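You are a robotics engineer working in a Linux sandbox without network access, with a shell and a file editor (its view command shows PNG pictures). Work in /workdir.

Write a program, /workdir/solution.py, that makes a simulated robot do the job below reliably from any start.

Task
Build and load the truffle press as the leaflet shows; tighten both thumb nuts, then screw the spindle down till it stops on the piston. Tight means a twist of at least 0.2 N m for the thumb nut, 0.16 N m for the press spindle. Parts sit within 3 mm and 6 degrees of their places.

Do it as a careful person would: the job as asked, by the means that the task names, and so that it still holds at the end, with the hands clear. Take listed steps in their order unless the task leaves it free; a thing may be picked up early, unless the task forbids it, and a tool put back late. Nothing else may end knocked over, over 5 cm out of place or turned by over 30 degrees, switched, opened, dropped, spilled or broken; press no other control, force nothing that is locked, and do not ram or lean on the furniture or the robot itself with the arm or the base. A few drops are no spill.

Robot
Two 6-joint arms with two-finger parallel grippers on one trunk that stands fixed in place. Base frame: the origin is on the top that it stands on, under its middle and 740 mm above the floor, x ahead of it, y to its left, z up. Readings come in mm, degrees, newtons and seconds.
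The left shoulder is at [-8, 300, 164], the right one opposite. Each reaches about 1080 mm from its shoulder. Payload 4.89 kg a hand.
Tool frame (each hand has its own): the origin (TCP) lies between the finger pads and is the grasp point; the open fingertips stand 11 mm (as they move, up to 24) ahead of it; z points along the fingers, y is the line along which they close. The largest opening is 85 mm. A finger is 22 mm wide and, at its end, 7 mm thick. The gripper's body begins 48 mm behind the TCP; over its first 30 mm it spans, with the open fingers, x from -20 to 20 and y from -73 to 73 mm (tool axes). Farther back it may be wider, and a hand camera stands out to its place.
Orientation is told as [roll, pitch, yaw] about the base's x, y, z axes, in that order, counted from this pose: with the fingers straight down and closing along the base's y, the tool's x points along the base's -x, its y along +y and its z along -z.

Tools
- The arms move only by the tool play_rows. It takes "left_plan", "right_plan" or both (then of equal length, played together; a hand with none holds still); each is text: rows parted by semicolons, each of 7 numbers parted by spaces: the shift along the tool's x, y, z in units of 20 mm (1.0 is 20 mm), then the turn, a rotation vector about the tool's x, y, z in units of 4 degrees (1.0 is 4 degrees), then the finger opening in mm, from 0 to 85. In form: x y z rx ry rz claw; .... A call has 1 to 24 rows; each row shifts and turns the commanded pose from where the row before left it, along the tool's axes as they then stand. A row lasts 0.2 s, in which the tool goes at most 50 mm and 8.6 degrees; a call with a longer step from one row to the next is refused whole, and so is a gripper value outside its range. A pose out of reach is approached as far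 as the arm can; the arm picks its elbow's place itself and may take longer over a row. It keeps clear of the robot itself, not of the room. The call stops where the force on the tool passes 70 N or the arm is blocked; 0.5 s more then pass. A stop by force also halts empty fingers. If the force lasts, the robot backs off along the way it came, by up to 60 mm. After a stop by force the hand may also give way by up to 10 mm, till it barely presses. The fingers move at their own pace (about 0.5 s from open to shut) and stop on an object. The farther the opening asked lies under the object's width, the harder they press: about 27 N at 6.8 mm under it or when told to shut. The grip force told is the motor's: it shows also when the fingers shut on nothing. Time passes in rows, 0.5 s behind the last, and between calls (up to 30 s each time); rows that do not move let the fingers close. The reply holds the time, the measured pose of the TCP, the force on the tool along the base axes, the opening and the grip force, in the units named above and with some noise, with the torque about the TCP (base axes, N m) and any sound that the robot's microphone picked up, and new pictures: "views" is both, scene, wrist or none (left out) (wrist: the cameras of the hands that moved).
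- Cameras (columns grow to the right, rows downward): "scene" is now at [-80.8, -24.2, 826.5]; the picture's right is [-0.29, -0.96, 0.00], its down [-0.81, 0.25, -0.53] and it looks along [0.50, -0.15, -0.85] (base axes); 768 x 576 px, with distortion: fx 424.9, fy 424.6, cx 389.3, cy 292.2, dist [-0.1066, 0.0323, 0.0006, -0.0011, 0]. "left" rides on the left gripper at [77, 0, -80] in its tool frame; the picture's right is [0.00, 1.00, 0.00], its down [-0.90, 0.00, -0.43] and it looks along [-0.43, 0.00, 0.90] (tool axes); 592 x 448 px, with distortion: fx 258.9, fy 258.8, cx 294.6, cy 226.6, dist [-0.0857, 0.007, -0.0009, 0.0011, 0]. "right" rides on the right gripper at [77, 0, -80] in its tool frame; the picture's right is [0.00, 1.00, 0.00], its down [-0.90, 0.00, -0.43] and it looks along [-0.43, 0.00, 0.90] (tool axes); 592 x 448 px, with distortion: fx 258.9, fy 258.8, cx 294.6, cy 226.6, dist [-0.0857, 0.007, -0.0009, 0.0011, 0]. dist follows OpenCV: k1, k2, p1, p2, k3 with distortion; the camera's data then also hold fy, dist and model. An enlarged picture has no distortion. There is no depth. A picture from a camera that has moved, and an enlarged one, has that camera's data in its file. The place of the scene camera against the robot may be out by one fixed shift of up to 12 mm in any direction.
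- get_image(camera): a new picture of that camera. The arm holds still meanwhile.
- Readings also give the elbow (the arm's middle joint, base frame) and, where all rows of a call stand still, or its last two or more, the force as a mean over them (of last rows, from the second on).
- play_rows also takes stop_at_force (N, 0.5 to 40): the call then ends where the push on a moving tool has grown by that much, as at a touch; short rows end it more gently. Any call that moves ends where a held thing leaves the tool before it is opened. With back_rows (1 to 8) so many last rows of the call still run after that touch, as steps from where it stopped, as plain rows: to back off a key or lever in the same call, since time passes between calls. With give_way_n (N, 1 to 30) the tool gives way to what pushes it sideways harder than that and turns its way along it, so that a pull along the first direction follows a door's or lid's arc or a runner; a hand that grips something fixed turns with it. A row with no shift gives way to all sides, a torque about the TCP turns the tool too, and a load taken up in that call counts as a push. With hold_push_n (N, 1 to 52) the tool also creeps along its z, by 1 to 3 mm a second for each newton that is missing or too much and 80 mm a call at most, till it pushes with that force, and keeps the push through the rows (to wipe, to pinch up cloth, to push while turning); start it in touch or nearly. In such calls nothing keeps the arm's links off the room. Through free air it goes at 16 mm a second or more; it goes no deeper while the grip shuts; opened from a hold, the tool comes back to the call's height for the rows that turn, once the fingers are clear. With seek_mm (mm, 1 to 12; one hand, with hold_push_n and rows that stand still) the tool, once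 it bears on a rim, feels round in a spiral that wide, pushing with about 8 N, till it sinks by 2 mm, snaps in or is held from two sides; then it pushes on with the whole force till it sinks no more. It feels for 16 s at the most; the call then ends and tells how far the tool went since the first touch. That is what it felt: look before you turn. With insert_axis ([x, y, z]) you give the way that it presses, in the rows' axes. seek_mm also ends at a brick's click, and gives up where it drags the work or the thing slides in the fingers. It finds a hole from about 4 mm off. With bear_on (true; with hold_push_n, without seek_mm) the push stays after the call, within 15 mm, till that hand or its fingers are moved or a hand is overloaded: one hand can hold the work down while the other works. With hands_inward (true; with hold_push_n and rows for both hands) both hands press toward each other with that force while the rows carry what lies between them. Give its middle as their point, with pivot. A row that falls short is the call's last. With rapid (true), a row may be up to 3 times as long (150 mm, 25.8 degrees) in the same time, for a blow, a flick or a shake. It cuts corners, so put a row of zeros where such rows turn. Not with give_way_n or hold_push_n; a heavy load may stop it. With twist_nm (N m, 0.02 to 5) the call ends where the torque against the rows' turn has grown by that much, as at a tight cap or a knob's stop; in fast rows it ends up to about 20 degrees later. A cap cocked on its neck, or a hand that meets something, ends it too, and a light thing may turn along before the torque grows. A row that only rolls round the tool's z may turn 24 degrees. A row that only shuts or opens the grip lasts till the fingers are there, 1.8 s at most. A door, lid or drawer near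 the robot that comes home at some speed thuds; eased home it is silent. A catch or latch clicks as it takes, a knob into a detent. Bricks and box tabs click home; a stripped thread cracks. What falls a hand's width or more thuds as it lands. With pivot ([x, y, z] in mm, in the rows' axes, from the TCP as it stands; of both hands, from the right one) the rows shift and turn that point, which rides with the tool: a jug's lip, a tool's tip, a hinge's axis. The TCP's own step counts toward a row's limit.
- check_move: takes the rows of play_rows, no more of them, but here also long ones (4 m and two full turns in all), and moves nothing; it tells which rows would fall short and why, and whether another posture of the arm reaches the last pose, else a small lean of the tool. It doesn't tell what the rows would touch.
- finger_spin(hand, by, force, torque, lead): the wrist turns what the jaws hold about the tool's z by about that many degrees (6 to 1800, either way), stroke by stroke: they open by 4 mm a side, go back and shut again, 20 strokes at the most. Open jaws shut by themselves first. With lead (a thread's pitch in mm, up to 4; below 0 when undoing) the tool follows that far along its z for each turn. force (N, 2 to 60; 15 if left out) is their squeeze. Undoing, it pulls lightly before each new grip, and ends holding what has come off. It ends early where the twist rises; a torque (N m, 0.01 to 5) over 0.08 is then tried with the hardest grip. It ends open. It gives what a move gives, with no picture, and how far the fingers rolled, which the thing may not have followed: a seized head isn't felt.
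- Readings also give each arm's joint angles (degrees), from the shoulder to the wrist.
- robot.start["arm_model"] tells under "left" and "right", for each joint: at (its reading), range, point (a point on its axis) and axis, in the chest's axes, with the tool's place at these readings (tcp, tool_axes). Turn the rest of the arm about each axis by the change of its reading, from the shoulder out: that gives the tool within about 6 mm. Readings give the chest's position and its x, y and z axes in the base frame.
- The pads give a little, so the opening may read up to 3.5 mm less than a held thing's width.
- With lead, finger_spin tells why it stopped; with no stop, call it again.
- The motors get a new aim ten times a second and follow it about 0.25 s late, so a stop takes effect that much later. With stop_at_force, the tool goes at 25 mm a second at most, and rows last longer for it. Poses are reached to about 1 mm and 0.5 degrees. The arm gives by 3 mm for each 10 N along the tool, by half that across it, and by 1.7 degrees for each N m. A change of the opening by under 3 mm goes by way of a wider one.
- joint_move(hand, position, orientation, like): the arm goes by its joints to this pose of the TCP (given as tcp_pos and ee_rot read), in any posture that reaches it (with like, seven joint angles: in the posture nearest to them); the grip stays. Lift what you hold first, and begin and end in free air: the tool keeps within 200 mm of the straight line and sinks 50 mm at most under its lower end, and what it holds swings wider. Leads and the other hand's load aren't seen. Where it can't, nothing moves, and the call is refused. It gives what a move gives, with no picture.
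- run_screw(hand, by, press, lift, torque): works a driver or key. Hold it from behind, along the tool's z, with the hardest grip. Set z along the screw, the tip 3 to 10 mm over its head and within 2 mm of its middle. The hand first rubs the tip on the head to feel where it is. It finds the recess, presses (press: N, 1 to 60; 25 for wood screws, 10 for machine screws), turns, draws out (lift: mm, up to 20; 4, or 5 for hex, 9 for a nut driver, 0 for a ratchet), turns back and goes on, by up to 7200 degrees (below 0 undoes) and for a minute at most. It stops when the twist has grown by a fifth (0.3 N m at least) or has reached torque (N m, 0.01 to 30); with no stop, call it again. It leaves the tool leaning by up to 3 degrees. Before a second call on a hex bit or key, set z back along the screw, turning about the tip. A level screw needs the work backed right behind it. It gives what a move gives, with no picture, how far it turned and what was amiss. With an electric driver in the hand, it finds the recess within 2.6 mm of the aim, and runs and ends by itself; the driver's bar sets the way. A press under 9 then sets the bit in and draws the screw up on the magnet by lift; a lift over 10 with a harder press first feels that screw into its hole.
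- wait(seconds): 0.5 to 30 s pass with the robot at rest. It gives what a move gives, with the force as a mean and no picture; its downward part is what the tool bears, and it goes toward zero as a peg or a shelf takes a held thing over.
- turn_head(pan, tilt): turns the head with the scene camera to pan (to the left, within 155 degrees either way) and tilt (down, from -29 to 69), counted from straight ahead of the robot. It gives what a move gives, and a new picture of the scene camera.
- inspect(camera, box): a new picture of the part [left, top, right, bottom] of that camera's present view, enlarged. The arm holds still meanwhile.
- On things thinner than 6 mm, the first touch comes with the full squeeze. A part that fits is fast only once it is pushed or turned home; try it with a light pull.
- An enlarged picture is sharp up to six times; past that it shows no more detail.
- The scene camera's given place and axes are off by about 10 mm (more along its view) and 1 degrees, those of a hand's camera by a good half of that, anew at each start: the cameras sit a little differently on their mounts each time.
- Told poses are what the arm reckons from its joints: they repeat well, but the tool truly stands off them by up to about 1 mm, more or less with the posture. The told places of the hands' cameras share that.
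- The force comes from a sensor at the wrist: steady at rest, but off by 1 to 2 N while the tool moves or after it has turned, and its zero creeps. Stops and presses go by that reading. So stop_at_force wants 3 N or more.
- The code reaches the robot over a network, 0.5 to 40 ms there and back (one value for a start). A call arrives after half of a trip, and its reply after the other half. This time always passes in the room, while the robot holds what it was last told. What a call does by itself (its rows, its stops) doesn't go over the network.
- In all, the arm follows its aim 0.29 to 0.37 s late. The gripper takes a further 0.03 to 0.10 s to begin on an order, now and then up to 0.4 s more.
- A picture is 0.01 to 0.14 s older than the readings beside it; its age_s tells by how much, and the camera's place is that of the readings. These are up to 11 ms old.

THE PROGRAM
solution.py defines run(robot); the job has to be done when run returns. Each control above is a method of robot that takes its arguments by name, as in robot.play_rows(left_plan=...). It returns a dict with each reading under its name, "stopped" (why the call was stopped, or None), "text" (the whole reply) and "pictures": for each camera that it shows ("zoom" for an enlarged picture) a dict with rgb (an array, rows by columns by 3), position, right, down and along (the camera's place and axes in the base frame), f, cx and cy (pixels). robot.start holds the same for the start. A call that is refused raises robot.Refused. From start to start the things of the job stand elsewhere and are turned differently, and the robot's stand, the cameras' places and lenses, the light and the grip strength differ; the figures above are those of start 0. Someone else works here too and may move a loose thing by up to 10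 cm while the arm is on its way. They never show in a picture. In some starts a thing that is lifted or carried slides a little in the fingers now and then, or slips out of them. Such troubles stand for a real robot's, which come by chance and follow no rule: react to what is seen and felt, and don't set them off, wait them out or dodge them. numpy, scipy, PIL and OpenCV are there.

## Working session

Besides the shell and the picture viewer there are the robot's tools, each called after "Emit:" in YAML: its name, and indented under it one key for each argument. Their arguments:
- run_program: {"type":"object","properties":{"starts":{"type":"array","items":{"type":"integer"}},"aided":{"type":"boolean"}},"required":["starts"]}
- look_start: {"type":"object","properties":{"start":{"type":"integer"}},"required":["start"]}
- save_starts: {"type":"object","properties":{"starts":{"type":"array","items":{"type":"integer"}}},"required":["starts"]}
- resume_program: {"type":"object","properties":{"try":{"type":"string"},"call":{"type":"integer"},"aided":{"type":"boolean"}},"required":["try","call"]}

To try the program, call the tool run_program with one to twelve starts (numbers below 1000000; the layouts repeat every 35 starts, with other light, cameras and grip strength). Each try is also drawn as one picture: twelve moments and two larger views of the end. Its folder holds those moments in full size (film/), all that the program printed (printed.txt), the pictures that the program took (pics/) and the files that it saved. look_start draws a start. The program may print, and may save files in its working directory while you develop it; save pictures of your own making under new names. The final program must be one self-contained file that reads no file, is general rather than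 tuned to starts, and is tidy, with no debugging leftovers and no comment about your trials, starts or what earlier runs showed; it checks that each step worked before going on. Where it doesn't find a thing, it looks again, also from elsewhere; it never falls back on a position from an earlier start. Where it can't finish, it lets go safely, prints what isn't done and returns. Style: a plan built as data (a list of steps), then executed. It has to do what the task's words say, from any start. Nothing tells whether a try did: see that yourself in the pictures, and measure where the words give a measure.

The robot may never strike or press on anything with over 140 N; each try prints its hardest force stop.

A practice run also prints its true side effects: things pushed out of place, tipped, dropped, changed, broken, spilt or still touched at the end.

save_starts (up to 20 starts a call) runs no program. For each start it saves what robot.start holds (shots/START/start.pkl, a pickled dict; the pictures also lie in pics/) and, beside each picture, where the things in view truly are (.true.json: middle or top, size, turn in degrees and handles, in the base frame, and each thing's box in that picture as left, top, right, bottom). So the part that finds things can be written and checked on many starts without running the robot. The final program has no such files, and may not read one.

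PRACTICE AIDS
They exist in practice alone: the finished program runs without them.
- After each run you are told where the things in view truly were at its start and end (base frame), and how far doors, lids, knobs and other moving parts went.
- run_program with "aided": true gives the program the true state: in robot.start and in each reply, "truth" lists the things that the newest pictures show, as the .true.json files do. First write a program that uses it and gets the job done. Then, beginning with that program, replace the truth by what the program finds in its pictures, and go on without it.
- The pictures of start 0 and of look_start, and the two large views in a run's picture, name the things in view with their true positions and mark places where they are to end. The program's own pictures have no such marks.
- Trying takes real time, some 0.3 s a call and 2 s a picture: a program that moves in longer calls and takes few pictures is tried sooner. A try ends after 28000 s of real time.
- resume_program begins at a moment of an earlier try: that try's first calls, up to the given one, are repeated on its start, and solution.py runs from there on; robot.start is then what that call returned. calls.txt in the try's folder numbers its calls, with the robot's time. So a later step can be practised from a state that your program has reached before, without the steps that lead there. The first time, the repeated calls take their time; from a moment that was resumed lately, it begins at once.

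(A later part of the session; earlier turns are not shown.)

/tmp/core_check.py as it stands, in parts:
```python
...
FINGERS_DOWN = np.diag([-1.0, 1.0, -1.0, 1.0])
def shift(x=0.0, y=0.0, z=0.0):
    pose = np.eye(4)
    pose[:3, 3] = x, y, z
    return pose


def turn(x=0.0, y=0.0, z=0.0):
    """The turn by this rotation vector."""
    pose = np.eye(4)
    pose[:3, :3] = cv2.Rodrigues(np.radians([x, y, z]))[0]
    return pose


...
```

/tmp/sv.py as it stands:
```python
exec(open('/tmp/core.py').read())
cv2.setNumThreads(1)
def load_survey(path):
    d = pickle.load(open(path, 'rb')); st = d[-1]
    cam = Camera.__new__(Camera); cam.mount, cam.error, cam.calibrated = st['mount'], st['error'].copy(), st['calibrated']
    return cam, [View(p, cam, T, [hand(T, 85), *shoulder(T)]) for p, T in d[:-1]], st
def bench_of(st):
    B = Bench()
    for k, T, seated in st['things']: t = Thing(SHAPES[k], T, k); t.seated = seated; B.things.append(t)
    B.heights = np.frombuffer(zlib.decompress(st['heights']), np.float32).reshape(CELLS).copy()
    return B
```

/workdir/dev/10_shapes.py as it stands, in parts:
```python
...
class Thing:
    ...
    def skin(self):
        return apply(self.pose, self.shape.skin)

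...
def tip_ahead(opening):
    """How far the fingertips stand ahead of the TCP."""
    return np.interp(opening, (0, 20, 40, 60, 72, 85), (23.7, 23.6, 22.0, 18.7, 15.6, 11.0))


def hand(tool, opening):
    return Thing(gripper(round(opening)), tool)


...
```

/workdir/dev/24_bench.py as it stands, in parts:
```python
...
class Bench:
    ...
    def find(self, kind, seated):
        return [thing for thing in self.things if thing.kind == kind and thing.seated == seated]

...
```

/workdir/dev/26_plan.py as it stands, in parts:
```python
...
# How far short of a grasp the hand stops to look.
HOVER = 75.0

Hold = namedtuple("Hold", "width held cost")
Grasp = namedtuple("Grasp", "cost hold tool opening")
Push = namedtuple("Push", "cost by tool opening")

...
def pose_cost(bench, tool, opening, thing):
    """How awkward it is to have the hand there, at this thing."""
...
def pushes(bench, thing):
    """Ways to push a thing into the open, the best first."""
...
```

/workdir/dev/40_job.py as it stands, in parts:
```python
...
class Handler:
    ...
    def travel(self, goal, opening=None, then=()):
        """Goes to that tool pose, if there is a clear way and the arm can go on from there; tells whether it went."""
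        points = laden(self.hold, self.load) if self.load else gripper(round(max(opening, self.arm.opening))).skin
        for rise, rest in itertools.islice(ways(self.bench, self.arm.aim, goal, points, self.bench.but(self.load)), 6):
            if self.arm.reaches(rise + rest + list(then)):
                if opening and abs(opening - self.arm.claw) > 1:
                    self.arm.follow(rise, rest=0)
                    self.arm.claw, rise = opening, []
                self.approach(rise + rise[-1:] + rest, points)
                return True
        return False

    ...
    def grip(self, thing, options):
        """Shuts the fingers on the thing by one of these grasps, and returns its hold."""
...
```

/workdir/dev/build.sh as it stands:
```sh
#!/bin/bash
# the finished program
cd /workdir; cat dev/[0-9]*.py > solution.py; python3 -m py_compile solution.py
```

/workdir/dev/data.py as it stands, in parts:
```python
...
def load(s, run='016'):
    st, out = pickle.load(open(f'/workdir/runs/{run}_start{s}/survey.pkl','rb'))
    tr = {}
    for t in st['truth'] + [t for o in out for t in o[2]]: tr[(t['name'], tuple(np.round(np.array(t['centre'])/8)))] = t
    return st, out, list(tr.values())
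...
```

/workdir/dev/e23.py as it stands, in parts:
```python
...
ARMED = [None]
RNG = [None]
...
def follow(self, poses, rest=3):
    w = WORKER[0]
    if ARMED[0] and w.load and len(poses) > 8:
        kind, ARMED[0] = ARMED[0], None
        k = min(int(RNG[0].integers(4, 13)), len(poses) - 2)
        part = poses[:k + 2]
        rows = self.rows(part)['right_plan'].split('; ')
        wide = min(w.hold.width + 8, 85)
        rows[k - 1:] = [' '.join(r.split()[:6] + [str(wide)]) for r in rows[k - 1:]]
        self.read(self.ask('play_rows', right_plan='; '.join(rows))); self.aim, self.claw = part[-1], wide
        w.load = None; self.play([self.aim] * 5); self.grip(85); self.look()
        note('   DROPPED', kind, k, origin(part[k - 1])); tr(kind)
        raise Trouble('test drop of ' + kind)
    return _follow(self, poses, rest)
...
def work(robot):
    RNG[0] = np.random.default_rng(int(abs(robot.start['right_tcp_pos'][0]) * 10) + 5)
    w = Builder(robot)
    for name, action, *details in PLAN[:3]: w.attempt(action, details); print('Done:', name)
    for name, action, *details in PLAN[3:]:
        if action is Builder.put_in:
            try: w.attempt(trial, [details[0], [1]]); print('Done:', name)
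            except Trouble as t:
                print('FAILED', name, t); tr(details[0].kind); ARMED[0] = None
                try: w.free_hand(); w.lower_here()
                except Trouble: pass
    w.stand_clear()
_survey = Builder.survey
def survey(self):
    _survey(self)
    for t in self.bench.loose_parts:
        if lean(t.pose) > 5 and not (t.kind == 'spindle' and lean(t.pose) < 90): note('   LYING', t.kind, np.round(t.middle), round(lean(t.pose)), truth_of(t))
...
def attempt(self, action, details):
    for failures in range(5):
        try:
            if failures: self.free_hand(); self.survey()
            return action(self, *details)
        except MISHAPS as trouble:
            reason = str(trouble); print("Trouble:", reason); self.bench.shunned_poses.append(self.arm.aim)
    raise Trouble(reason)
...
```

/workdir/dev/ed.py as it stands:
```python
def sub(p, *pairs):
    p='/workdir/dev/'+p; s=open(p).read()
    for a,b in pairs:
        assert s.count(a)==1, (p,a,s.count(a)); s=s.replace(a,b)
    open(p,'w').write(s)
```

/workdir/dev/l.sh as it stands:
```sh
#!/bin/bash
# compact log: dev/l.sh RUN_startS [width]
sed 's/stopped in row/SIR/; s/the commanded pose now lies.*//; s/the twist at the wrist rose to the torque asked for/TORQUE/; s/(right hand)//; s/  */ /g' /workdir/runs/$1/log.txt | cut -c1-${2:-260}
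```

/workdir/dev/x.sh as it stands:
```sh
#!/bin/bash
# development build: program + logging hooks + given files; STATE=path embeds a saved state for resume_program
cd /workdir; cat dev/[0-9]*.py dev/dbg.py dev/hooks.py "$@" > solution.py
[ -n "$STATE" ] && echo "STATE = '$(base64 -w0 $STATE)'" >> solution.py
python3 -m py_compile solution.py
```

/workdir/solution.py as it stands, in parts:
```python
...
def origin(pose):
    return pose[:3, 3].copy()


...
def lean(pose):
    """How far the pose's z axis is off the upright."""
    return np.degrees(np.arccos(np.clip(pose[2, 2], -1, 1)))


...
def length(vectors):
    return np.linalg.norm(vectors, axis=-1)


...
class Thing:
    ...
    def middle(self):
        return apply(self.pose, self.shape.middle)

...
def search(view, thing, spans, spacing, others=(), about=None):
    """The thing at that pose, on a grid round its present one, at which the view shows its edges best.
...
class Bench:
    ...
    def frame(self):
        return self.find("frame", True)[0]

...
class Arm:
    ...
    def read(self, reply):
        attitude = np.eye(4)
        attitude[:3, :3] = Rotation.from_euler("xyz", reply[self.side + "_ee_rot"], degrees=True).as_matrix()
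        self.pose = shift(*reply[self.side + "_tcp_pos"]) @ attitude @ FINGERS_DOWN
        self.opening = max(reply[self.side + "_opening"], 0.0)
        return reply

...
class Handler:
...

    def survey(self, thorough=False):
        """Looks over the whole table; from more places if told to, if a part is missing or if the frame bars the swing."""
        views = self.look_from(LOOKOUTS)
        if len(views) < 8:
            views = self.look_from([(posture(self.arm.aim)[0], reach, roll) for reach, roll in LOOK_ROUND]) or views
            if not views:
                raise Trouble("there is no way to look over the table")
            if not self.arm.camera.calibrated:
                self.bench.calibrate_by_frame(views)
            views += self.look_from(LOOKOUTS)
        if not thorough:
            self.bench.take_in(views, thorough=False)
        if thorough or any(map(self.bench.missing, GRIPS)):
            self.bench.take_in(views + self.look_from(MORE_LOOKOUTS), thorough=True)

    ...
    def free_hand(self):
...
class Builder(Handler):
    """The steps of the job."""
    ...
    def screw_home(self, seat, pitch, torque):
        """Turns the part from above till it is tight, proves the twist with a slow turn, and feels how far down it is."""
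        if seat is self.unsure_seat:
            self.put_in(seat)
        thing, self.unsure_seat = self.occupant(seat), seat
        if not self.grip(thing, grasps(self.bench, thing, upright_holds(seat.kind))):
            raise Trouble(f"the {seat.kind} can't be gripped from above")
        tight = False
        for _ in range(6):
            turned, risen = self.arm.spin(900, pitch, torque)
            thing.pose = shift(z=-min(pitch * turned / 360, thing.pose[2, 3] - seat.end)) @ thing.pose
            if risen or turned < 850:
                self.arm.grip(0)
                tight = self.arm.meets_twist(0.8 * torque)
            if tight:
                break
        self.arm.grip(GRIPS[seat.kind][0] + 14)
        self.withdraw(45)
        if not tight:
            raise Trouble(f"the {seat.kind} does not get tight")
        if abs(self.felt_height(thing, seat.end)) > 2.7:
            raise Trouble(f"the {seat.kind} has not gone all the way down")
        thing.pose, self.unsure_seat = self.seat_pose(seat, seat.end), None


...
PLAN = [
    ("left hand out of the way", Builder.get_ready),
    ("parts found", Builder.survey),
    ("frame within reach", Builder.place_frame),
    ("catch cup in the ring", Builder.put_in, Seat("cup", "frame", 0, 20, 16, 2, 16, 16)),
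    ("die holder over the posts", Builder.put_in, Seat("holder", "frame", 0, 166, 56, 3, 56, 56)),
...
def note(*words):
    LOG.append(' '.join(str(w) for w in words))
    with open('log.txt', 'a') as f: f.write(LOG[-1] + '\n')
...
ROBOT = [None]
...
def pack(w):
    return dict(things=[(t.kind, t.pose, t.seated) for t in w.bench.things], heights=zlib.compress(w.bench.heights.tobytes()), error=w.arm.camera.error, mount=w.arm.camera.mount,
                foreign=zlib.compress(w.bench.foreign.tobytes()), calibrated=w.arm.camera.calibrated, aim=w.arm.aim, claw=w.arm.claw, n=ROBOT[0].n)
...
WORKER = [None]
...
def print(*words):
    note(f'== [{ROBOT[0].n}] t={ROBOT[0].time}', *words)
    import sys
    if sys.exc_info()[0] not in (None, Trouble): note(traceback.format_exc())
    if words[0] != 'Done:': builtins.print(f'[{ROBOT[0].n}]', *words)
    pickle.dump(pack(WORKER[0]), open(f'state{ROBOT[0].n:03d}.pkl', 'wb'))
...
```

```bash
cd /workdir; dev/l.sh 039_start34 175 | grep -v -E " (32|33)[0-9]\.[0-9]\] \[" | grep -v SURVEY | cut -c1-175 | head -24; grep SURVEY runs/039_start34/log.txt | sed 's/  */ /g' | grep -o -E "SURVEY\[[0-9]+\] [0-9]+ views|crossbar \[[^]]*\]( t[0-9]+)?" | tr '\n' ' '
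```

```text
 [301] 541.6 play_r10 [280.0 -165.3 286.2] [-0.8 0.2 145.3] F[-0.3 -0.7 -0.1] M[0.1 -0.05 -0.03] o0.0 g23.7 
 [339] 620.9 play_r24 [270.2 -194.6 122.5] [-0.1 0.0 -99.7] F[-4.5 1.6 0.4] M[-0.22 -0.87 -0.08] o0.0 g25.1 
 [340] 622.2 play_r3 [270.2 -194.6 122.4] [0.0 0.1 -99.7] F[-4.9 1.3 0.7] M[-0.19 -0.92 -0.09] o0.0 g24.9 
 FIT[342] crossbar s0.75 d[ 1.46 -0.12 -1.34 3.75 -0.16 -0. ] at [ 283.83 -158.38 15.08 89.81 0.02 -17.36] 
 [343] 627.9 play_r17 {'stop_at_force': 5} [270.4 -194.5 47.4] [0.0 0.0 -100.2] F[0.4 0.2 -0.2] M[-0.01 0.07 0.0] o0.0 g24.5 
 [344] 631.0 play_r12 {'stop_at_force': 8} [285.9 -146.9 47.7] [-0.1 0.0 -100.2] F[-0.1 0.1 -0.5] M[-0.03 -0.02 0.01] o0.0 g24.5 
 [345] 633.6 play_r10 [285.5 -147.2 123.0] [-0.1 0.0 -100.2] F[0.0 0.4 -0.2] M[-0.06 0.0 -0.01] o0.0 g25.1 
 [383] 700.8 play_r17 [285.9 -150.9 99.7] [0.1 0.0 174.5] F[4.1 -2.4 0.6] M[0.34 0.79 0.08] o52.6 g0.0 
 FIT[385] crossbar s0.87 d[-0.91 0.65 0. 0. 0. -0.15] at [ 285.15 -150.97 0. 0. 0. 164.53] 
 FIT[385] crossbar s0.70 d[-0.98 -0.67 0. 0. -0. 0.17] at [ 285.21 -151.01 14. 180. 0. 164.51] 
 [387] 702.9 play_r4 [285.9 -151.4 45.8] [0.1 0.0 174.5] F[5.6 -2.1 0.3] M[0.29 0.98 0.07] o52.6 g0.0 
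 [388] 705.0 play_r7 {'stop_at_force': 6} [285.9 -151.6 24.8] [0.1 0.0 174.5] F[-0.4 -0.8 0.2] M[0.11 -0.06 0.01] o52.6 g0.1 
 [389] 706.9 play_r2 [285.8 -151.6 24.9] [0.0 0.0 174.5] F[-0.7 -0.7 0.2] M[0.09 -0.08 0.0] o29.2 g30.7 
 [391] 712.7 play_r24 [445.5 -227.5 232.0] [-0.1 0.1 44.0] F[-3.3 0.0 -2.1] M[-0.02 -0.52 -0.04] o28.8 g29.7 
 [392] 715.4 play_r10 [486.6 -265.0 232.0] [-0.3 -0.1 5.6] F[-3.6 1.7 -1.7] M[-0.25 -0.6 -0.06] o28.8 g28.7 
 FIT[393] crossbar inhand s0.78 d[-0.35 0.52 -0.96 -0.14 0.01 4.2 ] at [ 486.94 -264.51 207.66 -0.13 -0.13 -8.6 ] 
 FIT[394] frame s0.74 d[0.68 0.17 0. 0. 0. 0.16] at [ 485.54 -264.18 0. 0. 0. 175.64] 
 [395] 719.0 play_r2 [485.9 -265.8 230.7] [0.0 0.2 9.8] F[-3.2 0.7 -2.5] M[-0.11 -0.55 -0.05] o28.8 g29.6 
 [396] 720.5 play_r4 {'stop_at_force': 10} [486.4 -265.9 217.9] [0.0 0.2 9.8] F[-0.2 0.8 -0.7] M[-0.11 -0.03 0.01] o28.8 g29.2 
 [397] 722.0 play_r4 [484.9 -263.8 218.4] [-0.4 -0.2 9.8] F[-0.6 0.4 -1.6] M[-0.03 -0.09 0.01] o28.8 g29.5 
 [398] 723.5 play_r4 [486.3 -264.9 218.2] [0.0 0.2 9.8] F[-0.5 0.4 -1.3] M[-0.05 -0.06 0.0] o28.8 g29.9 
 [399] 724.9 play_r4 [485.6 -265.1 218.0] [0.0 0.2 9.8] F[-1.0 0.7 -1.8] M[-0.1 -0.14 -0.01] o28.8 g29.5 
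 [400] 729.2 play_r19 {'stop_at_force': 8} [485.2 -265.3 191.4] [-0.4 -0.1 9.8] F[0.7 -0.2 -1.6] M[0.02 0.08 0.01] o28.8 g29.5 SIR 19 : TOUCH; 
 [401] 730.5 play_r2 [485.2 -265.3 191.4] [-0.4 -0.1 9.8] F[0.6 -0.1 0.3] M[0.02 0.08 0.01] o40.7 g0.0 
SURVEY[336] 11 views crossbar [ 280 -166 16] t86 SURVEY[380] 11 views crossbar [ 284 -150 7] 
```

```bash
cd /workdir; dev/build.sh; awk 'length>128 {print FILENAME": "FNR": "length}' dev/[0-9]*.py; python3 -m pyflakes solution.py 2>&1 | head; python3 - <<'E'
import re,ast
s=open('/workdir/solution.py').read(); t=ast.parse(s)
names=set()
for n in ast.walk(t):
    if isinstance(n,(ast.FunctionDef,ast.ClassDef)): names.add(n.name)
    if isinstance(n,ast.Name) and isinstance(n.ctx,ast.Store): names.add(n.id)
    if isinstance(n,ast.Attribute) and isinstance(n.ctx,ast.Store): names.add(n.attr)
    if isinstance(n,ast.arg): names.add(n.arg)
print([x for x in sorted(names) if len(re.findall(r'\b'+x+r'\b',s))<2])
print([l for l in s.split('\n') if re.search(r'\b(trial|debug|truth|TODO|start \d|run \d)', l, re.I)])
E
wc -l solution.py; sed -n '/^def push_shifts/,/^def free_spots/p' solution.py; sed -n '/def push_clear/,/def fetch/p' solution.py
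```

```text
dev/26_plan.py: 91: 130
python3.13: No module named pyflakes
[]
[]
1950 solution.py
def push_shifts(bench, thing):
    """The shifts along the table that bring a thing into the open and run it into nothing, the best first."""
    gaps, found = bench.gaps(thing), []
    directions = unit(np.outer((-1, 1), thing.pose[:3, 2] * [1, 1, 0])) if on_edge(thing) else around(24)
    for direction, far in itertools.product(directions, (50, 100)):
        gap = gaps[cells_of(thing.skin + np.linspace(0, far, 7)[:, None, None] * direction)]
        blocked = (gap == 0).mean(1)
        if blocked.max() < blocked[0] + 0.03 and (on_edge(thing) or gap[-1].min() > gap[0].min() + 10):
            found.append((gap[-1].min(), far * direction))
    return [by for _, by in sorted(found, key=lambda entry: -entry[0])]


def pushes_by(bench, thing, by):
    """Places from which the shut fingertips can push a thing by that shift; what is on edge is pushed near its top.

    The hand should not lean over the thing, and its camera should face it.
    """
    ahead, skin, found = unit(by), thing.skin, []
    in_line = skin[np.abs((skin - thing.middle) @ np.cross(UP, ahead)) < 25]
    behind = thing.middle + ahead * (((in_line - thing.middle) @ ahead).min() - 22)
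    height = skin[:, 2].max() - 8 if on_edge(thing) else skin[:, 2].min() + 3
    for spin, slant, side in itertools.product(range(0, 360, 20), range(0, 61, 15), range(0, 360, 90)):
        if slant or not side:
            tool = shift(*behind) @ turn(z=spin) @ turn(x=slant) @ turn(z=side) @ FINGERS_DOWN @ shift(z=-tip_ahead(0))
            tool = shift(z=height - hand(tool, 0).skin[:, 2].min()) @ tool
            cost = pose_cost(bench, tool, 0, None) + slant / 12 + 10 * max(-tool[:3, 2] @ ahead, 0) - 3 * tool[:3, 0] @ ahead
            if cost < np.inf:
                cost += max(pose_cost(bench, shift(*share * by) @ tool, 0, thing) for share in (0.4, 1))
                found.append(Push(cost, by, tool, 0))
    return sorted((push for push in found if push.cost < np.inf), key=lambda push: push.cost)


def pushes(bench, thing):
    """Ways to push a thing into the open, the best first."""
    found = []
    for rank, by in enumerate(push_shifts(bench, thing)):
        found += [push._replace(cost=push.cost + rank / 2) for push in pushes_by(bench, thing, by)[:3]]
        if len(found) > 15:
            break
    return sorted(found, key=lambda push: push.cost)


def free_spots(gaps):
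    def push_clear(self, thing):
        """Pushes a loose thing out into the open, or over if it is on edge, and finds it again; tells whether it could."""
        self.arm.grip(0)
        push = not thing.seated and self.hover(pushes(self.bench, thing), HOVER)
        if push:
            self.measure_resting(thing)
            if self.arm.feel(push.tool, 5, 5) and self.arm.pose[2, 3] - push.tool[2, 3] > 5:
                raise Trouble(f"something is in the way of the fingers behind the {thing.kind}")
            self.arm.feel(shift(*push.by + UP) @ self.arm.aim, 5, 8)
            self.withdraw(HOVER)
            self.survey()
        return bool(push)

    def make_way(self, thing):
        """Shifts one of the parts that keep the hand from this thing, or else pushes the thing itself clear."""
        if not any(map(self.shift_aside, blockers(self.bench, thing, any_holds(thing)))) and not self.push_clear(thing):
            if not grasps(self.bench, thing, any_holds(thing)):
                self.bench.doubt(thing)
            raise Trouble(f"the hand can't get at the {thing.kind}")

    def fetch(self, kind, goals):
```

```bash
cd /workdir; python3 - <<'E'
exec(open('/workdir/dev/ed.py').read())
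sub('40_job.py', ('''        self.arm.grip(0)
        push = not thing.seated''','''        push = not thing.seated'''), ('''                if opening and abs(opening - self.arm.claw) > 1:''','''                if opening is not None and abs(opening - self.arm.claw) > 1:'''))
s=open('/workdir/dev/26_plan.py').read()
a=s.index('    for spin, slant, side in itertools.product(range(0, 360, 20), range(0, 61, 15)'); b=s.index('def pushes(bench')
s=s[:a]+'''    for spin, (slant, side) in itertools.product(range(0, 360, 20), PUSH_LEANS):
        tool = shift(*behind) @ turn(z=spin) @ turn(x=slant) @ turn(z=side) @ FINGERS_DOWN @ shift(z=-tip_ahead(0))
        tool = shift(z=height - hand(tool, 0).skin[:, 2].min()) @ tool
        cost = pose_cost(bench, tool, 0, None) + slant / 12 + 10 * max(-tool[:3, 2] @ ahead, 0) - 3 * tool[:3, 0] @ ahead
        if cost < np.inf:
            cost += max(pose_cost(bench, shift(*share * by) @ tool, 0, thing) for share in (0.4, 1))
            found.append(Push(cost, by, tool, 0))
    return sorted((push for push in found if push.cost < np.inf), key=lambda push: push.cost)


'''+s[b:]
s=s.replace('''HOVER = 75.0
''','''HOVER = 75.0

# How the hand may stand to push: its lean from the upright, and its roll about the fingers.
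PUSH_LEANS = [(0, 0), *itertools.product(range(15, 61, 15), range(0, 360, 90))]
''')
open('/workdir/dev/26_plan.py','w').write(s)
E
grep -n "travel(" dev/40_job.py; python3 - <<'E'
exec(open('/tmp/sv.py').read())
B = bench_of(pickle.load(open('/workdir/runs/037_start34/state335.pkl','rb'))); th=B.find('crossbar',False)[0]
print([(round(p.cost,1), p.by.round()) for p in pushes(B,th)[:3]])
E
dev/build.sh
```

```text
30:    def travel(self, goal, opening=None, then=()):
66:                if self.travel(tool_pose([swing, reach, LOOKOUT_HEIGHT, 0, 90, roll]), 85)]
133:            if self.travel(backed(grasp.tool, height), grasp.opening) and self.arm.can_move(grasp.tool):
173:            if self.travel(backed(tool, height), then=[tool]):
[(np.float64(-2.3), array([15., 48., -0.])), (np.float64(-2.0), array([15., 48., -0.])), (np.float64(-1.8), array([30., 96., -0.]))]
```

Emit:
run_program:
  starts: [141,146,151,153,155,158]

```text
start 141: the program ran to its end; ended at 1222 s after 455 calls; force stops 0; side effects: none; picture: runs/040_start141/film.png
truly, at the start (base frame, mm): press frame middle [201.0, -433.0, 95.0], turned 96.0 degrees; catch cup middle [413.0, -276.0, 13.0], turned 47.0 degrees; die holder middle [364.0, -140.0, 9.0], turned -4.0 degrees; brass die middle [211.0, -11.0, 8.0], turned -167.0 degrees; press barrel middle [289.0, -263.0, 40.0], turned 148.0 degrees; chilled paste roll middle [580.0, 8.0, 29.0], turned -66.0 degrees; press piston middle [372.0, -358.0, 12.0], turned -75.0 degrees; press crossbar middle [497.0, -225.0, 7.0], turned 91.0 degrees; thumb nut middle [311.0, -378.0, 8.0], turned -43.0 degrees; thumb nut middle [169.0, -112.0, 8.0], turned -87.0 degrees; press spindle middle [171.0, -270.0, 16.0],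 turned -150.0 degrees; fountain auger middle [450.0, 35.0, 88.0], turned -90.0 degrees; auger holder middle [450.0, 35.0, 30.0], turned -90.0 degrees; small white board middle [523.0, -70.0, 2.0], turned -90.0 degrees; fountain tower middle [428.0, 135.0, 70.0], turned -90.0 degrees; medium fountain tier middle [325.0, 45.0, 15.0], turned -90.0 degrees
truly, at the end (base frame, mm): press frame middle [350.0, -309.0, 95.0], turned 96.0 degrees; catch cup middle [351.0, -309.0, 29.0], turned -131.0 degrees; die holder middle [350.0, -310.0, 65.0], turned -84.0 degrees; press barrel middle [351.0, -310.0, 104.0], turned -117.0 degrees; chilled paste roll middle [351.0, -310.0, 105.0], turned 30.0 degrees; press piston middle [351.0, -310.0, 146.0], turned -133.0 degrees; press crossbar middle [351.0, -309.0, 173.0], turned 96.0 degrees; thumb nut middle [355.0, -361.0, 188.0], turned -175.0 degrees; thumb nut middle [345.0, -257.0, 188.0], turned -32.0 degrees; press spindle middle [351.0, -309.0, 205.0], turned 156.0 degrees; fountain base middle [353.0, 270.0, 41.0], turned -90.0 degrees; fountain tower middle [428.0, 135.0, 70.0], turned -90.0 degrees; leaflet middle [689.0, 270.0, 133.0], turned -90.0 degrees; spindle holder middle [460.0, -425.0, 20.0], turned -90.0 degrees; small fountain tier middle [265.0, 150.0, 13.0], turned -90.0 degrees
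Done: left hand out of the way
Done: parts found
Done: frame within reach
Done: catch cup in the ring
Done: die holder over the posts
Done: die in its holder
Done: barrel on the die
Done: paste roll in the barrel
Done: piston on the roll
Done: crossbar on the posts
Done: first thumb nut on its stud
Done: first thumb nut tight
Done: second thumb nut on its stud
Done: second thumb nut tight
Done: spindle in the crossbar
Done: spindle down on the piston

start 146: the program ran to its end; ended at 1621 s after 667 calls; force stops 0; side effects: none; picture: runs/040_start146/film.png
truly, at the start (base frame, mm): press frame middle [390.0, -255.0, 95.0], turned -90.0 degrees; catch cup middle [159.0, -265.0, 13.0], turned 92.0 degrees; die holder middle [371.0, -92.0, 9.0], turned 37.0 degrees; brass die middle [250.0, -45.0, 8.0], turned -180.0 degrees; press barrel middle [510.0, -176.0, 40.0], turned 82.0 degrees; chilled paste roll middle [527.0, -338.0, 29.0], turned -27.0 degrees; press piston middle [544.0, -478.0, 12.0], turned -100.0 degrees; press crossbar middle [393.0, -443.0, 7.0], turned 95.0 degrees; thumb nut middle [283.0, -349.0, 8.0], turned -53.0 degrees; thumb nut middle [273.0, -290.0, 8.0], turned 71.0 degrees; press spindle middle [246.0, -488.0, 16.0], turned 11.0 degrees; fountain auger middle [450.0, 35.0, 88.0], turned -90.0 degrees; auger holder middle [450.0, 35.0, 30.0], turned -90.0 degrees; fountain tower middle [428.0, 135.0, 70.0], turned -90.0 degrees; small white board middle [523.0, -70.0, 2.0], turned -90.0 degrees; medium fountain tier middle [325.0, 45.0, 15.0], turned -90.0 degrees
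truly, at the end (base frame, mm): press frame middle [389.0, -255.0, 95.0], turned -91.0 degrees; catch cup middle [389.0, -254.0, 29.0], turned -143.0 degrees; die holder middle [389.0, -255.0, 65.0], turned 89.0 degrees; brass die middle [389.0, -255.0, 68.0], turned -60.0 degrees; press barrel middle [390.0, -255.0, 104.0], turned 126.0 degrees; chilled paste roll middle [390.0, -256.0, 105.0], turned 9.0 degrees; press piston middle [390.0, -255.0, 146.0], turned -102.0 degrees; press crossbar middle [389.0, -256.0, 173.0], turned 89.0 degrees; thumb nut middle [390.0, -203.0, 188.0], turned 85.0 degrees; thumb nut middle [389.0, -307.0, 188.0], turned 173.0 degrees; press spindle middle [389.0, -256.0, 205.0], turned -170.0 degrees; fountain base middle [353.0, 270.0, 41.0], turned -90.0 degrees; fountain tower middle [428.0, 135.0, 70.0], turned -90.0 degrees; leaflet middle [689.0, 270.0, 133.0], turned -90.0 degrees; spindle holder middle [460.0, -425.0, 20.0], turned -90.0 degrees; small fountain tier middle [265.0, 150.0, 13.0], turned -90.0 degrees
Done: left hand out of the way
Done: parts found
Done: frame within reach
Done: catch cup in the ring
Done: die holder over the posts
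Done: die in its holder
Done: barrel on the die
Trouble: what the hand held has slipped out
Done: paste roll in the barrel
Done: piston on the roll
Trouble: what the hand held has slipped out
Trouble: what the hand held has slipped out
Done: crossbar on the posts
Done: first thumb nut on its stud
Done: first thumb nut tight
Done: second thumb nut on its stud
Done: second thumb nut tight
Trouble: the crossbar is not where it should be
Done: spindle in the crossbar
Done: spindle down on the piston

start 151: the program ran to its end; ended at 1123 s after 404 calls; force stops 0; side effects: none; picture: runs/040_start151/film.png
truly, at the start (base frame, mm): press frame middle [390.0, -205.0, 95.0], turned -90.0 degrees; catch cup middle [306.0, -340.0, 13.0], turned 8.0 degrees; die holder middle [395.0, -17.0, 9.0], turned 1.0 degrees; brass die middle [279.0, -10.0, 8.0], turned -90.0 degrees; press barrel middle [512.0, -165.0, 40.0], turned 126.0 degrees; chilled paste roll middle [522.0, -30.0, 33.0], turned -112.0 degrees; press piston middle [137.0, -87.0, 12.0], turned -159.0 degrees; press crossbar middle [234.0, -139.0, 7.0], turned -49.0 degrees; thumb nut middle [219.0, -293.0, 8.0], turned -143.0 degrees; thumb nut middle [292.0, -452.0, 8.0], turned 178.0 degrees; press spindle middle [507.0, -276.0, 16.0], turned -36.0 degrees; gift box lid middle [430.0, -685.0, 30.0], turned -90.0 degrees; short card divider middle [558.0, -640.0, 15.0], turned -90.0 degrees; short card divider middle [591.0, -640.0, 15.0], turned -90.0 degrees; short card divider middle [624.0, -640.0, 15.0], turned -90.0 degrees; fountain auger middle [450.0, 85.0, 88.0], turned -90.0 degrees
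truly, at the end (base frame, mm): press frame middle [389.0, -205.0, 95.0], turned -90.0 degrees; catch cup middle [389.0, -205.0, 29.0], turned 109.0 degrees; die holder middle [389.0, -205.0, 65.0], turned 90.0 degrees; brass die middle [389.0, -205.0, 68.0], turned 19.0 degrees; press barrel middle [389.0, -204.0, 104.0], turned -164.0 degrees; chilled paste roll middle [388.0, -203.0, 105.0], turned -74.0 degrees; press piston middle [389.0, -204.0, 146.0], turned -70.0 degrees; press crossbar middle [389.0, -205.0, 173.0], turned -90.0 degrees; thumb nut middle [389.0, -257.0, 188.0], turned -18.0 degrees; thumb nut middle [389.0, -153.0, 188.0], turned 70.0 degrees; press spindle middle [389.0, -205.0, 205.0], turned 26.0 degrees; fountain base middle [353.0, 320.0, 41.0], turned -90.0 degrees; fountain tower middle [428.0, 185.0, 70.0], turned -90.0 degrees; small fountain tier middle [265.0, 200.0, 13.0], turned -90.0 degrees; leaflet middle [689.0, 320.0, 133.0], turned -90.0 degrees; fountain auger middle [450.0, 85.0, 88.0], turned -90.0 degrees
Done: left hand out of the way
Done: parts found
Done: frame within reach
Trouble: the fingers missed the cup
Done: catch cup in the ring
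Done: die holder over the posts
Done: die in its holder
Done: barrel on the die
Done: paste roll in the barrel
Done: piston on the roll
Done: crossbar on the posts
Done: first thumb nut on its stud
Done: first thumb nut tight
Done: second thumb nut on its stud
Done: second thumb nut tight
Done: spindle in the crossbar
Done: spindle down on the piston

start 153: the program ran to its end; ended at 1067 s after 387 calls; force stops 0; side effects: none; picture: runs/040_start153/film.png
truly, at the start (base frame, mm): press frame middle [350.0, -285.0, 95.0], turned -171.0 degrees; catch cup middle [494.0, 57.0, 13.0], turned 90.0 degrees; die holder middle [263.0, -101.0, 9.0], turned -43.0 degrees; brass die middle [52.0, -103.0, 8.0], turned -14.0 degrees; press barrel middle [496.0, -168.0, 40.0], turned -71.0 degrees; chilled paste roll middle [505.0, -94.0, 33.0], turned 16.0 degrees; press piston middle [289.0, -407.0, 12.0], turned -54.0 degrees; press crossbar middle [183.0, -256.0, 7.0], turned -90.0 degrees; thumb nut middle [482.0, -274.0, 8.0], turned 74.0 degrees; thumb nut middle [152.0, -368.0, 8.0], turned -164.0 degrees; press spindle middle [257.0, -510.0, 16.0], turned 53.0 degrees; fountain auger middle [400.0, 35.0, 88.0], turned -90.0 degrees; gift box lid middle [380.0, -735.0, 30.0], turned -90.0 degrees; leaflet middle [647.0, -270.0, 133.0], turned -92.0 degrees; small white board middle [473.0, -70.0, 2.0], turned -90.0 degrees; auger holder middle [400.0, 35.0, 30.0], turned -90.0 degrees
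truly, at the end (base frame, mm): press frame middle [349.0, -284.0, 95.0], turned -171.0 degrees; catch cup middle [350.0, -284.0, 29.0], turned 97.0 degrees; die holder middle [349.0, -284.0, 65.0], turned -170.0 degrees; brass die middle [349.0, -285.0, 68.0], turned -55.0 degrees; press barrel middle [350.0, -284.0, 104.0], turned -112.0 degrees; chilled paste roll middle [350.0, -285.0, 105.0], turned 20.0 degrees; press piston middle [351.0, -284.0, 146.0], turned 93.0 degrees; press crossbar middle [350.0, -283.0, 173.0], turned -171.0 degrees; thumb nut middle [298.0, -292.0, 188.0], turned 22.0 degrees; thumb nut middle [401.0, -276.0, 188.0], turned -83.0 degrees; press spindle middle [350.0, -283.0, 205.0], turned 22.0 degrees; fountain base middle [303.0, 270.0, 41.0], turned -90.0 degrees; leaflet middle [639.0, 270.0, 133.0], turned -90.0 degrees; fountain tower middle [378.0, 135.0, 70.0], turned -90.0 degrees; spindle holder middle [410.0, -425.0, 20.0], turned -90.0 degrees; leaflet middle [647.0, -270.0, 133.0], turned -92.0 degrees
Done: left hand out of the way
Done: parts found
Done: frame within reach
Done: catch cup in the ring
Done: die holder over the posts
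Done: die in its holder
Done: barrel on the die
Done: paste roll in the barrel
Done: piston on the roll
Done: crossbar on the posts
Done: first thumb nut on its stud
Done: first thumb nut tight
Done: second thumb nut on its stud
Done: second thumb nut tight
Done: spindle in the crossbar
Done: spindle down on the piston

start 155: the program ran to its end; ended at 1224 s after 452 calls; force stops 0; side effects: none; picture: runs/040_start155/film.png
truly, at the start (base frame, mm): press frame middle [368.0, -342.0, 95.0], turned -178.0 degrees; catch cup middle [215.0, -199.0, 13.0], turned -107.0 degrees; die holder middle [376.0, -134.0, 9.0], turned 93.0 degrees; brass die middle [171.0, -376.0, 8.0], turned -2.0 degrees; press barrel middle [484.0, -204.0, 40.0], turned -96.0 degrees; chilled paste roll middle [354.0, -236.0, 29.0], turned -7.0 degrees; press piston middle [116.0, -205.0, 12.0], turned 154.0 degrees; press crossbar middle [397.0, -548.0, 7.0], turned -177.0 degrees; thumb nut middle [185.0, -444.0, 8.0], turned 57.0 degrees; thumb nut middle [207.0, -280.0, 8.0], turned -148.0 degrees; press spindle middle [509.0, -369.0, 22.0], turned -96.0 degrees; fountain auger middle [400.0, -15.0, 88.0], turned -90.0 degrees; auger holder middle [400.0, -15.0, 30.0], turned -90.0 degrees; small white board middle [473.0, -120.0, 2.0], turned -90.0 degrees; fountain tower middle [378.0, 85.0, 70.0], turned -90.0 degrees; medium fountain tier middle [275.0, -5.0, 15.0], turned -90.0 degrees
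truly, at the end (base frame, mm): press frame middle [368.0, -341.0, 95.0], turned -177.0 degrees; catch cup middle [368.0, -342.0, 29.0], turned -112.0 degrees; die holder middle [368.0, -341.0, 65.0], turned 3.0 degrees; press barrel middle [369.0, -341.0, 104.0], turned -93.0 degrees; chilled paste roll middle [368.0, -341.0, 105.0], turned 115.0 degrees; press piston middle [369.0, -340.0, 146.0], turned 156.0 degrees; press crossbar middle [368.0, -341.0, 173.0], turned -177.0 degrees; thumb nut middle [316.0, -344.0, 188.0], turned -100.0 degrees; thumb nut middle [420.0, -339.0, 188.0], turned -143.0 degrees; press spindle middle [368.0, -341.0, 205.0], turned 162.0 degrees; fountain base middle [303.0, 220.0, 41.0], turned -90.0 degrees; leaflet middle [639.0, 220.0, 133.0], turned -90.0 degrees; spindle holder middle [410.0, -475.0, 20.0], turned -90.0 degrees; leaflet middle [647.0, -324.0, 133.0], turned -91.0 degrees; fountain tower middle [378.0, 85.0, 70.0], turned -90.0 degrees
Done: left hand out of the way
Done: parts found
Done: frame within reach
Done: catch cup in the ring
Done: die holder over the posts
Done: die in its holder
Done: barrel on the die
Done: paste roll in the barrel
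Done: piston on the roll
Done: crossbar on the posts
Done: first thumb nut on its stud
Done: first thumb nut tight
Done: second thumb nut on its stud
Done: second thumb nut tight
Done: spindle in the crossbar
Done: spindle down on the piston

start 158: the program ran to its end; ended at 1002 s after 347 calls; force stops 0; side effects: none; picture: runs/040_start158/film.png
truly, at the start (base frame, mm): press frame middle [514.0, -210.0, 95.0], turned -77.0 degrees; catch cup middle [245.0, -277.0, 13.0], turned 23.0 degrees; die holder middle [379.0, -92.0, 9.0], turned 89.0 degrees; brass die middle [174.0, -171.0, 8.0], turned 80.0 degrees; press barrel middle [524.0, 65.0, 40.0], turned 15.0 degrees; chilled paste roll middle [371.0, -212.0, 29.0], turned 178.0 degrees; press piston middle [197.0, -435.0, 12.0], turned -140.0 degrees; press crossbar middle [356.0, -478.0, 7.0], turned 48.0 degrees; thumb nut middle [313.0, -145.0, 8.0], turned -21.0 degrees; thumb nut middle [284.0, -196.0, 8.0], turned -3.0 degrees; press spindle middle [523.0, -486.0, 16.0], turned 154.0 degrees; fountain auger middle [450.0, 35.0, 88.0], turned -90.0 degrees; auger holder middle [450.0, 35.0, 30.0], turned -90.0 degrees; small white board middle [523.0, -70.0, 2.0], turned -90.0 degrees; spindle holder middle [460.0, -425.0, 20.0], turned -90.0 degrees; fountain tower middle [428.0, 135.0, 70.0], turned -90.0 degrees
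truly, at the end (base frame, mm): press frame middle [513.0, -210.0, 95.0], turned -76.0 degrees; catch cup middle [513.0, -211.0, 29.0], turned -143.0 degrees; die holder middle [513.0, -211.0, 65.0], turned 104.0 degrees; press barrel middle [513.0, -211.0, 104.0], turned 117.0 degrees; chilled paste roll middle [512.0, -211.0, 105.0], turned -80.0 degrees; press piston middle [513.0, -211.0, 146.0], turned -147.0 degrees; press crossbar middle [513.0, -211.0, 173.0], turned -76.0 degrees; thumb nut middle [500.0, -160.0, 188.0], turned 48.0 degrees; thumb nut middle [525.0, -261.0, 188.0], turned 19.0 degrees; press spindle middle [513.0, -211.0, 205.0], turned 123.0 degrees; fountain base middle [353.0, 270.0, 41.0], turned -90.0 degrees; leaflet middle [694.0, -255.0, 133.0], turned -90.0 degrees; fountain tower middle [428.0, 135.0, 70.0], turned -90.0 degrees; fountain auger middle [450.0, 35.0, 88.0], turned -90.0 degrees; leaflet middle [689.0, 270.0, 133.0], turned -90.0 degrees; small white board middle [523.0, -70.0, 2.0], turned -90.0 degrees
Done: left hand out of the way
Done: parts found
Done: frame within reach
Done: catch cup in the ring
Done: die holder over the posts
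Done: die in its holder
Done: barrel on the die
Done: paste roll in the barrel
Done: piston on the roll
Done: crossbar on the posts
Done: first thumb nut on its stud
Done: first thumb nut tight
Done: second thumb nut on its stud
Done: second thumb nut tight
Done: spindle in the crossbar
Done: spindle down on the piston
```

```bash
cd /workdir; mkdir -p dev/old/c10b && cp dev/[0-9]*.py dev/old/c10b/; cp solution.py dev/old/solution_040.py
python3 - <<'E'
s=open('/workdir/dev/e23.py').read()
s=s.replace('''        kind, ARMED[0] = ARMED[0], None
        k = min(int(RNG[0].integers(4, 13)), len(poses) - 2)
''','''        kind, ARMED[0] = ARMED[0], None
        ok = [i + 1 for i, p in enumerate(poses[:22]) if p[2, 3] > 150 and length(origin(p)[:2] - w.bench.frame.middle[:2]) > 95 and 1 < i < len(poses) - 3]
        k = int(RNG[0].choice(ok[len(ok) // 3:])) if ok else min(6, len(poses) - 2)
''')
s=s.replace('''    for name, action, *details in PLAN[3:]:
        if action is Builder.put_in:
''','''    steps = {d[0].kind: (n, a, *d) for n, a, *d in PLAN[3:] if a is Builder.put_in}
    for name, action, *details in [steps[k] for k in 'crossbar barrel holder piston cup crossbar nut barrel roll spindle'.split()]:
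        if ROBOT[0].time < 2100:
''')
s=s.replace('''def survey(self):
    _survey(self)''','''def survey(self, thorough=False):
    _survey(self, thorough)''').replace('self.free_hand(); self.survey()','self.free_hand(); self.survey(failures > 1)').replace('range(5)','range(6)')
s+='''
_push_clear = Builder.push_clear
def push_clear(self, thing):
    note('   PUSH?', thing.kind, np.round(thing.middle), round(lean(thing.pose))); r = _push_clear(self, thing); note('   PUSHED', r); return r
Builder.push_clear = push_clear
_print = print
def print(*words):
    if words[0] == 'Trouble:' and 'test drop' in str(words[1]):
        note(f'== [{ROBOT[0].n}] t={ROBOT[0].time}', *words); pickle.dump(pack(WORKER[0]), open(f'state{ROBOT[0].n:03d}.pkl', 'wb'))
    else: _print(*words)
'''
open('/workdir/dev/e31.py','w').write(s)
E
dev/x.sh dev/e31.py
```

```text
(no output)
```

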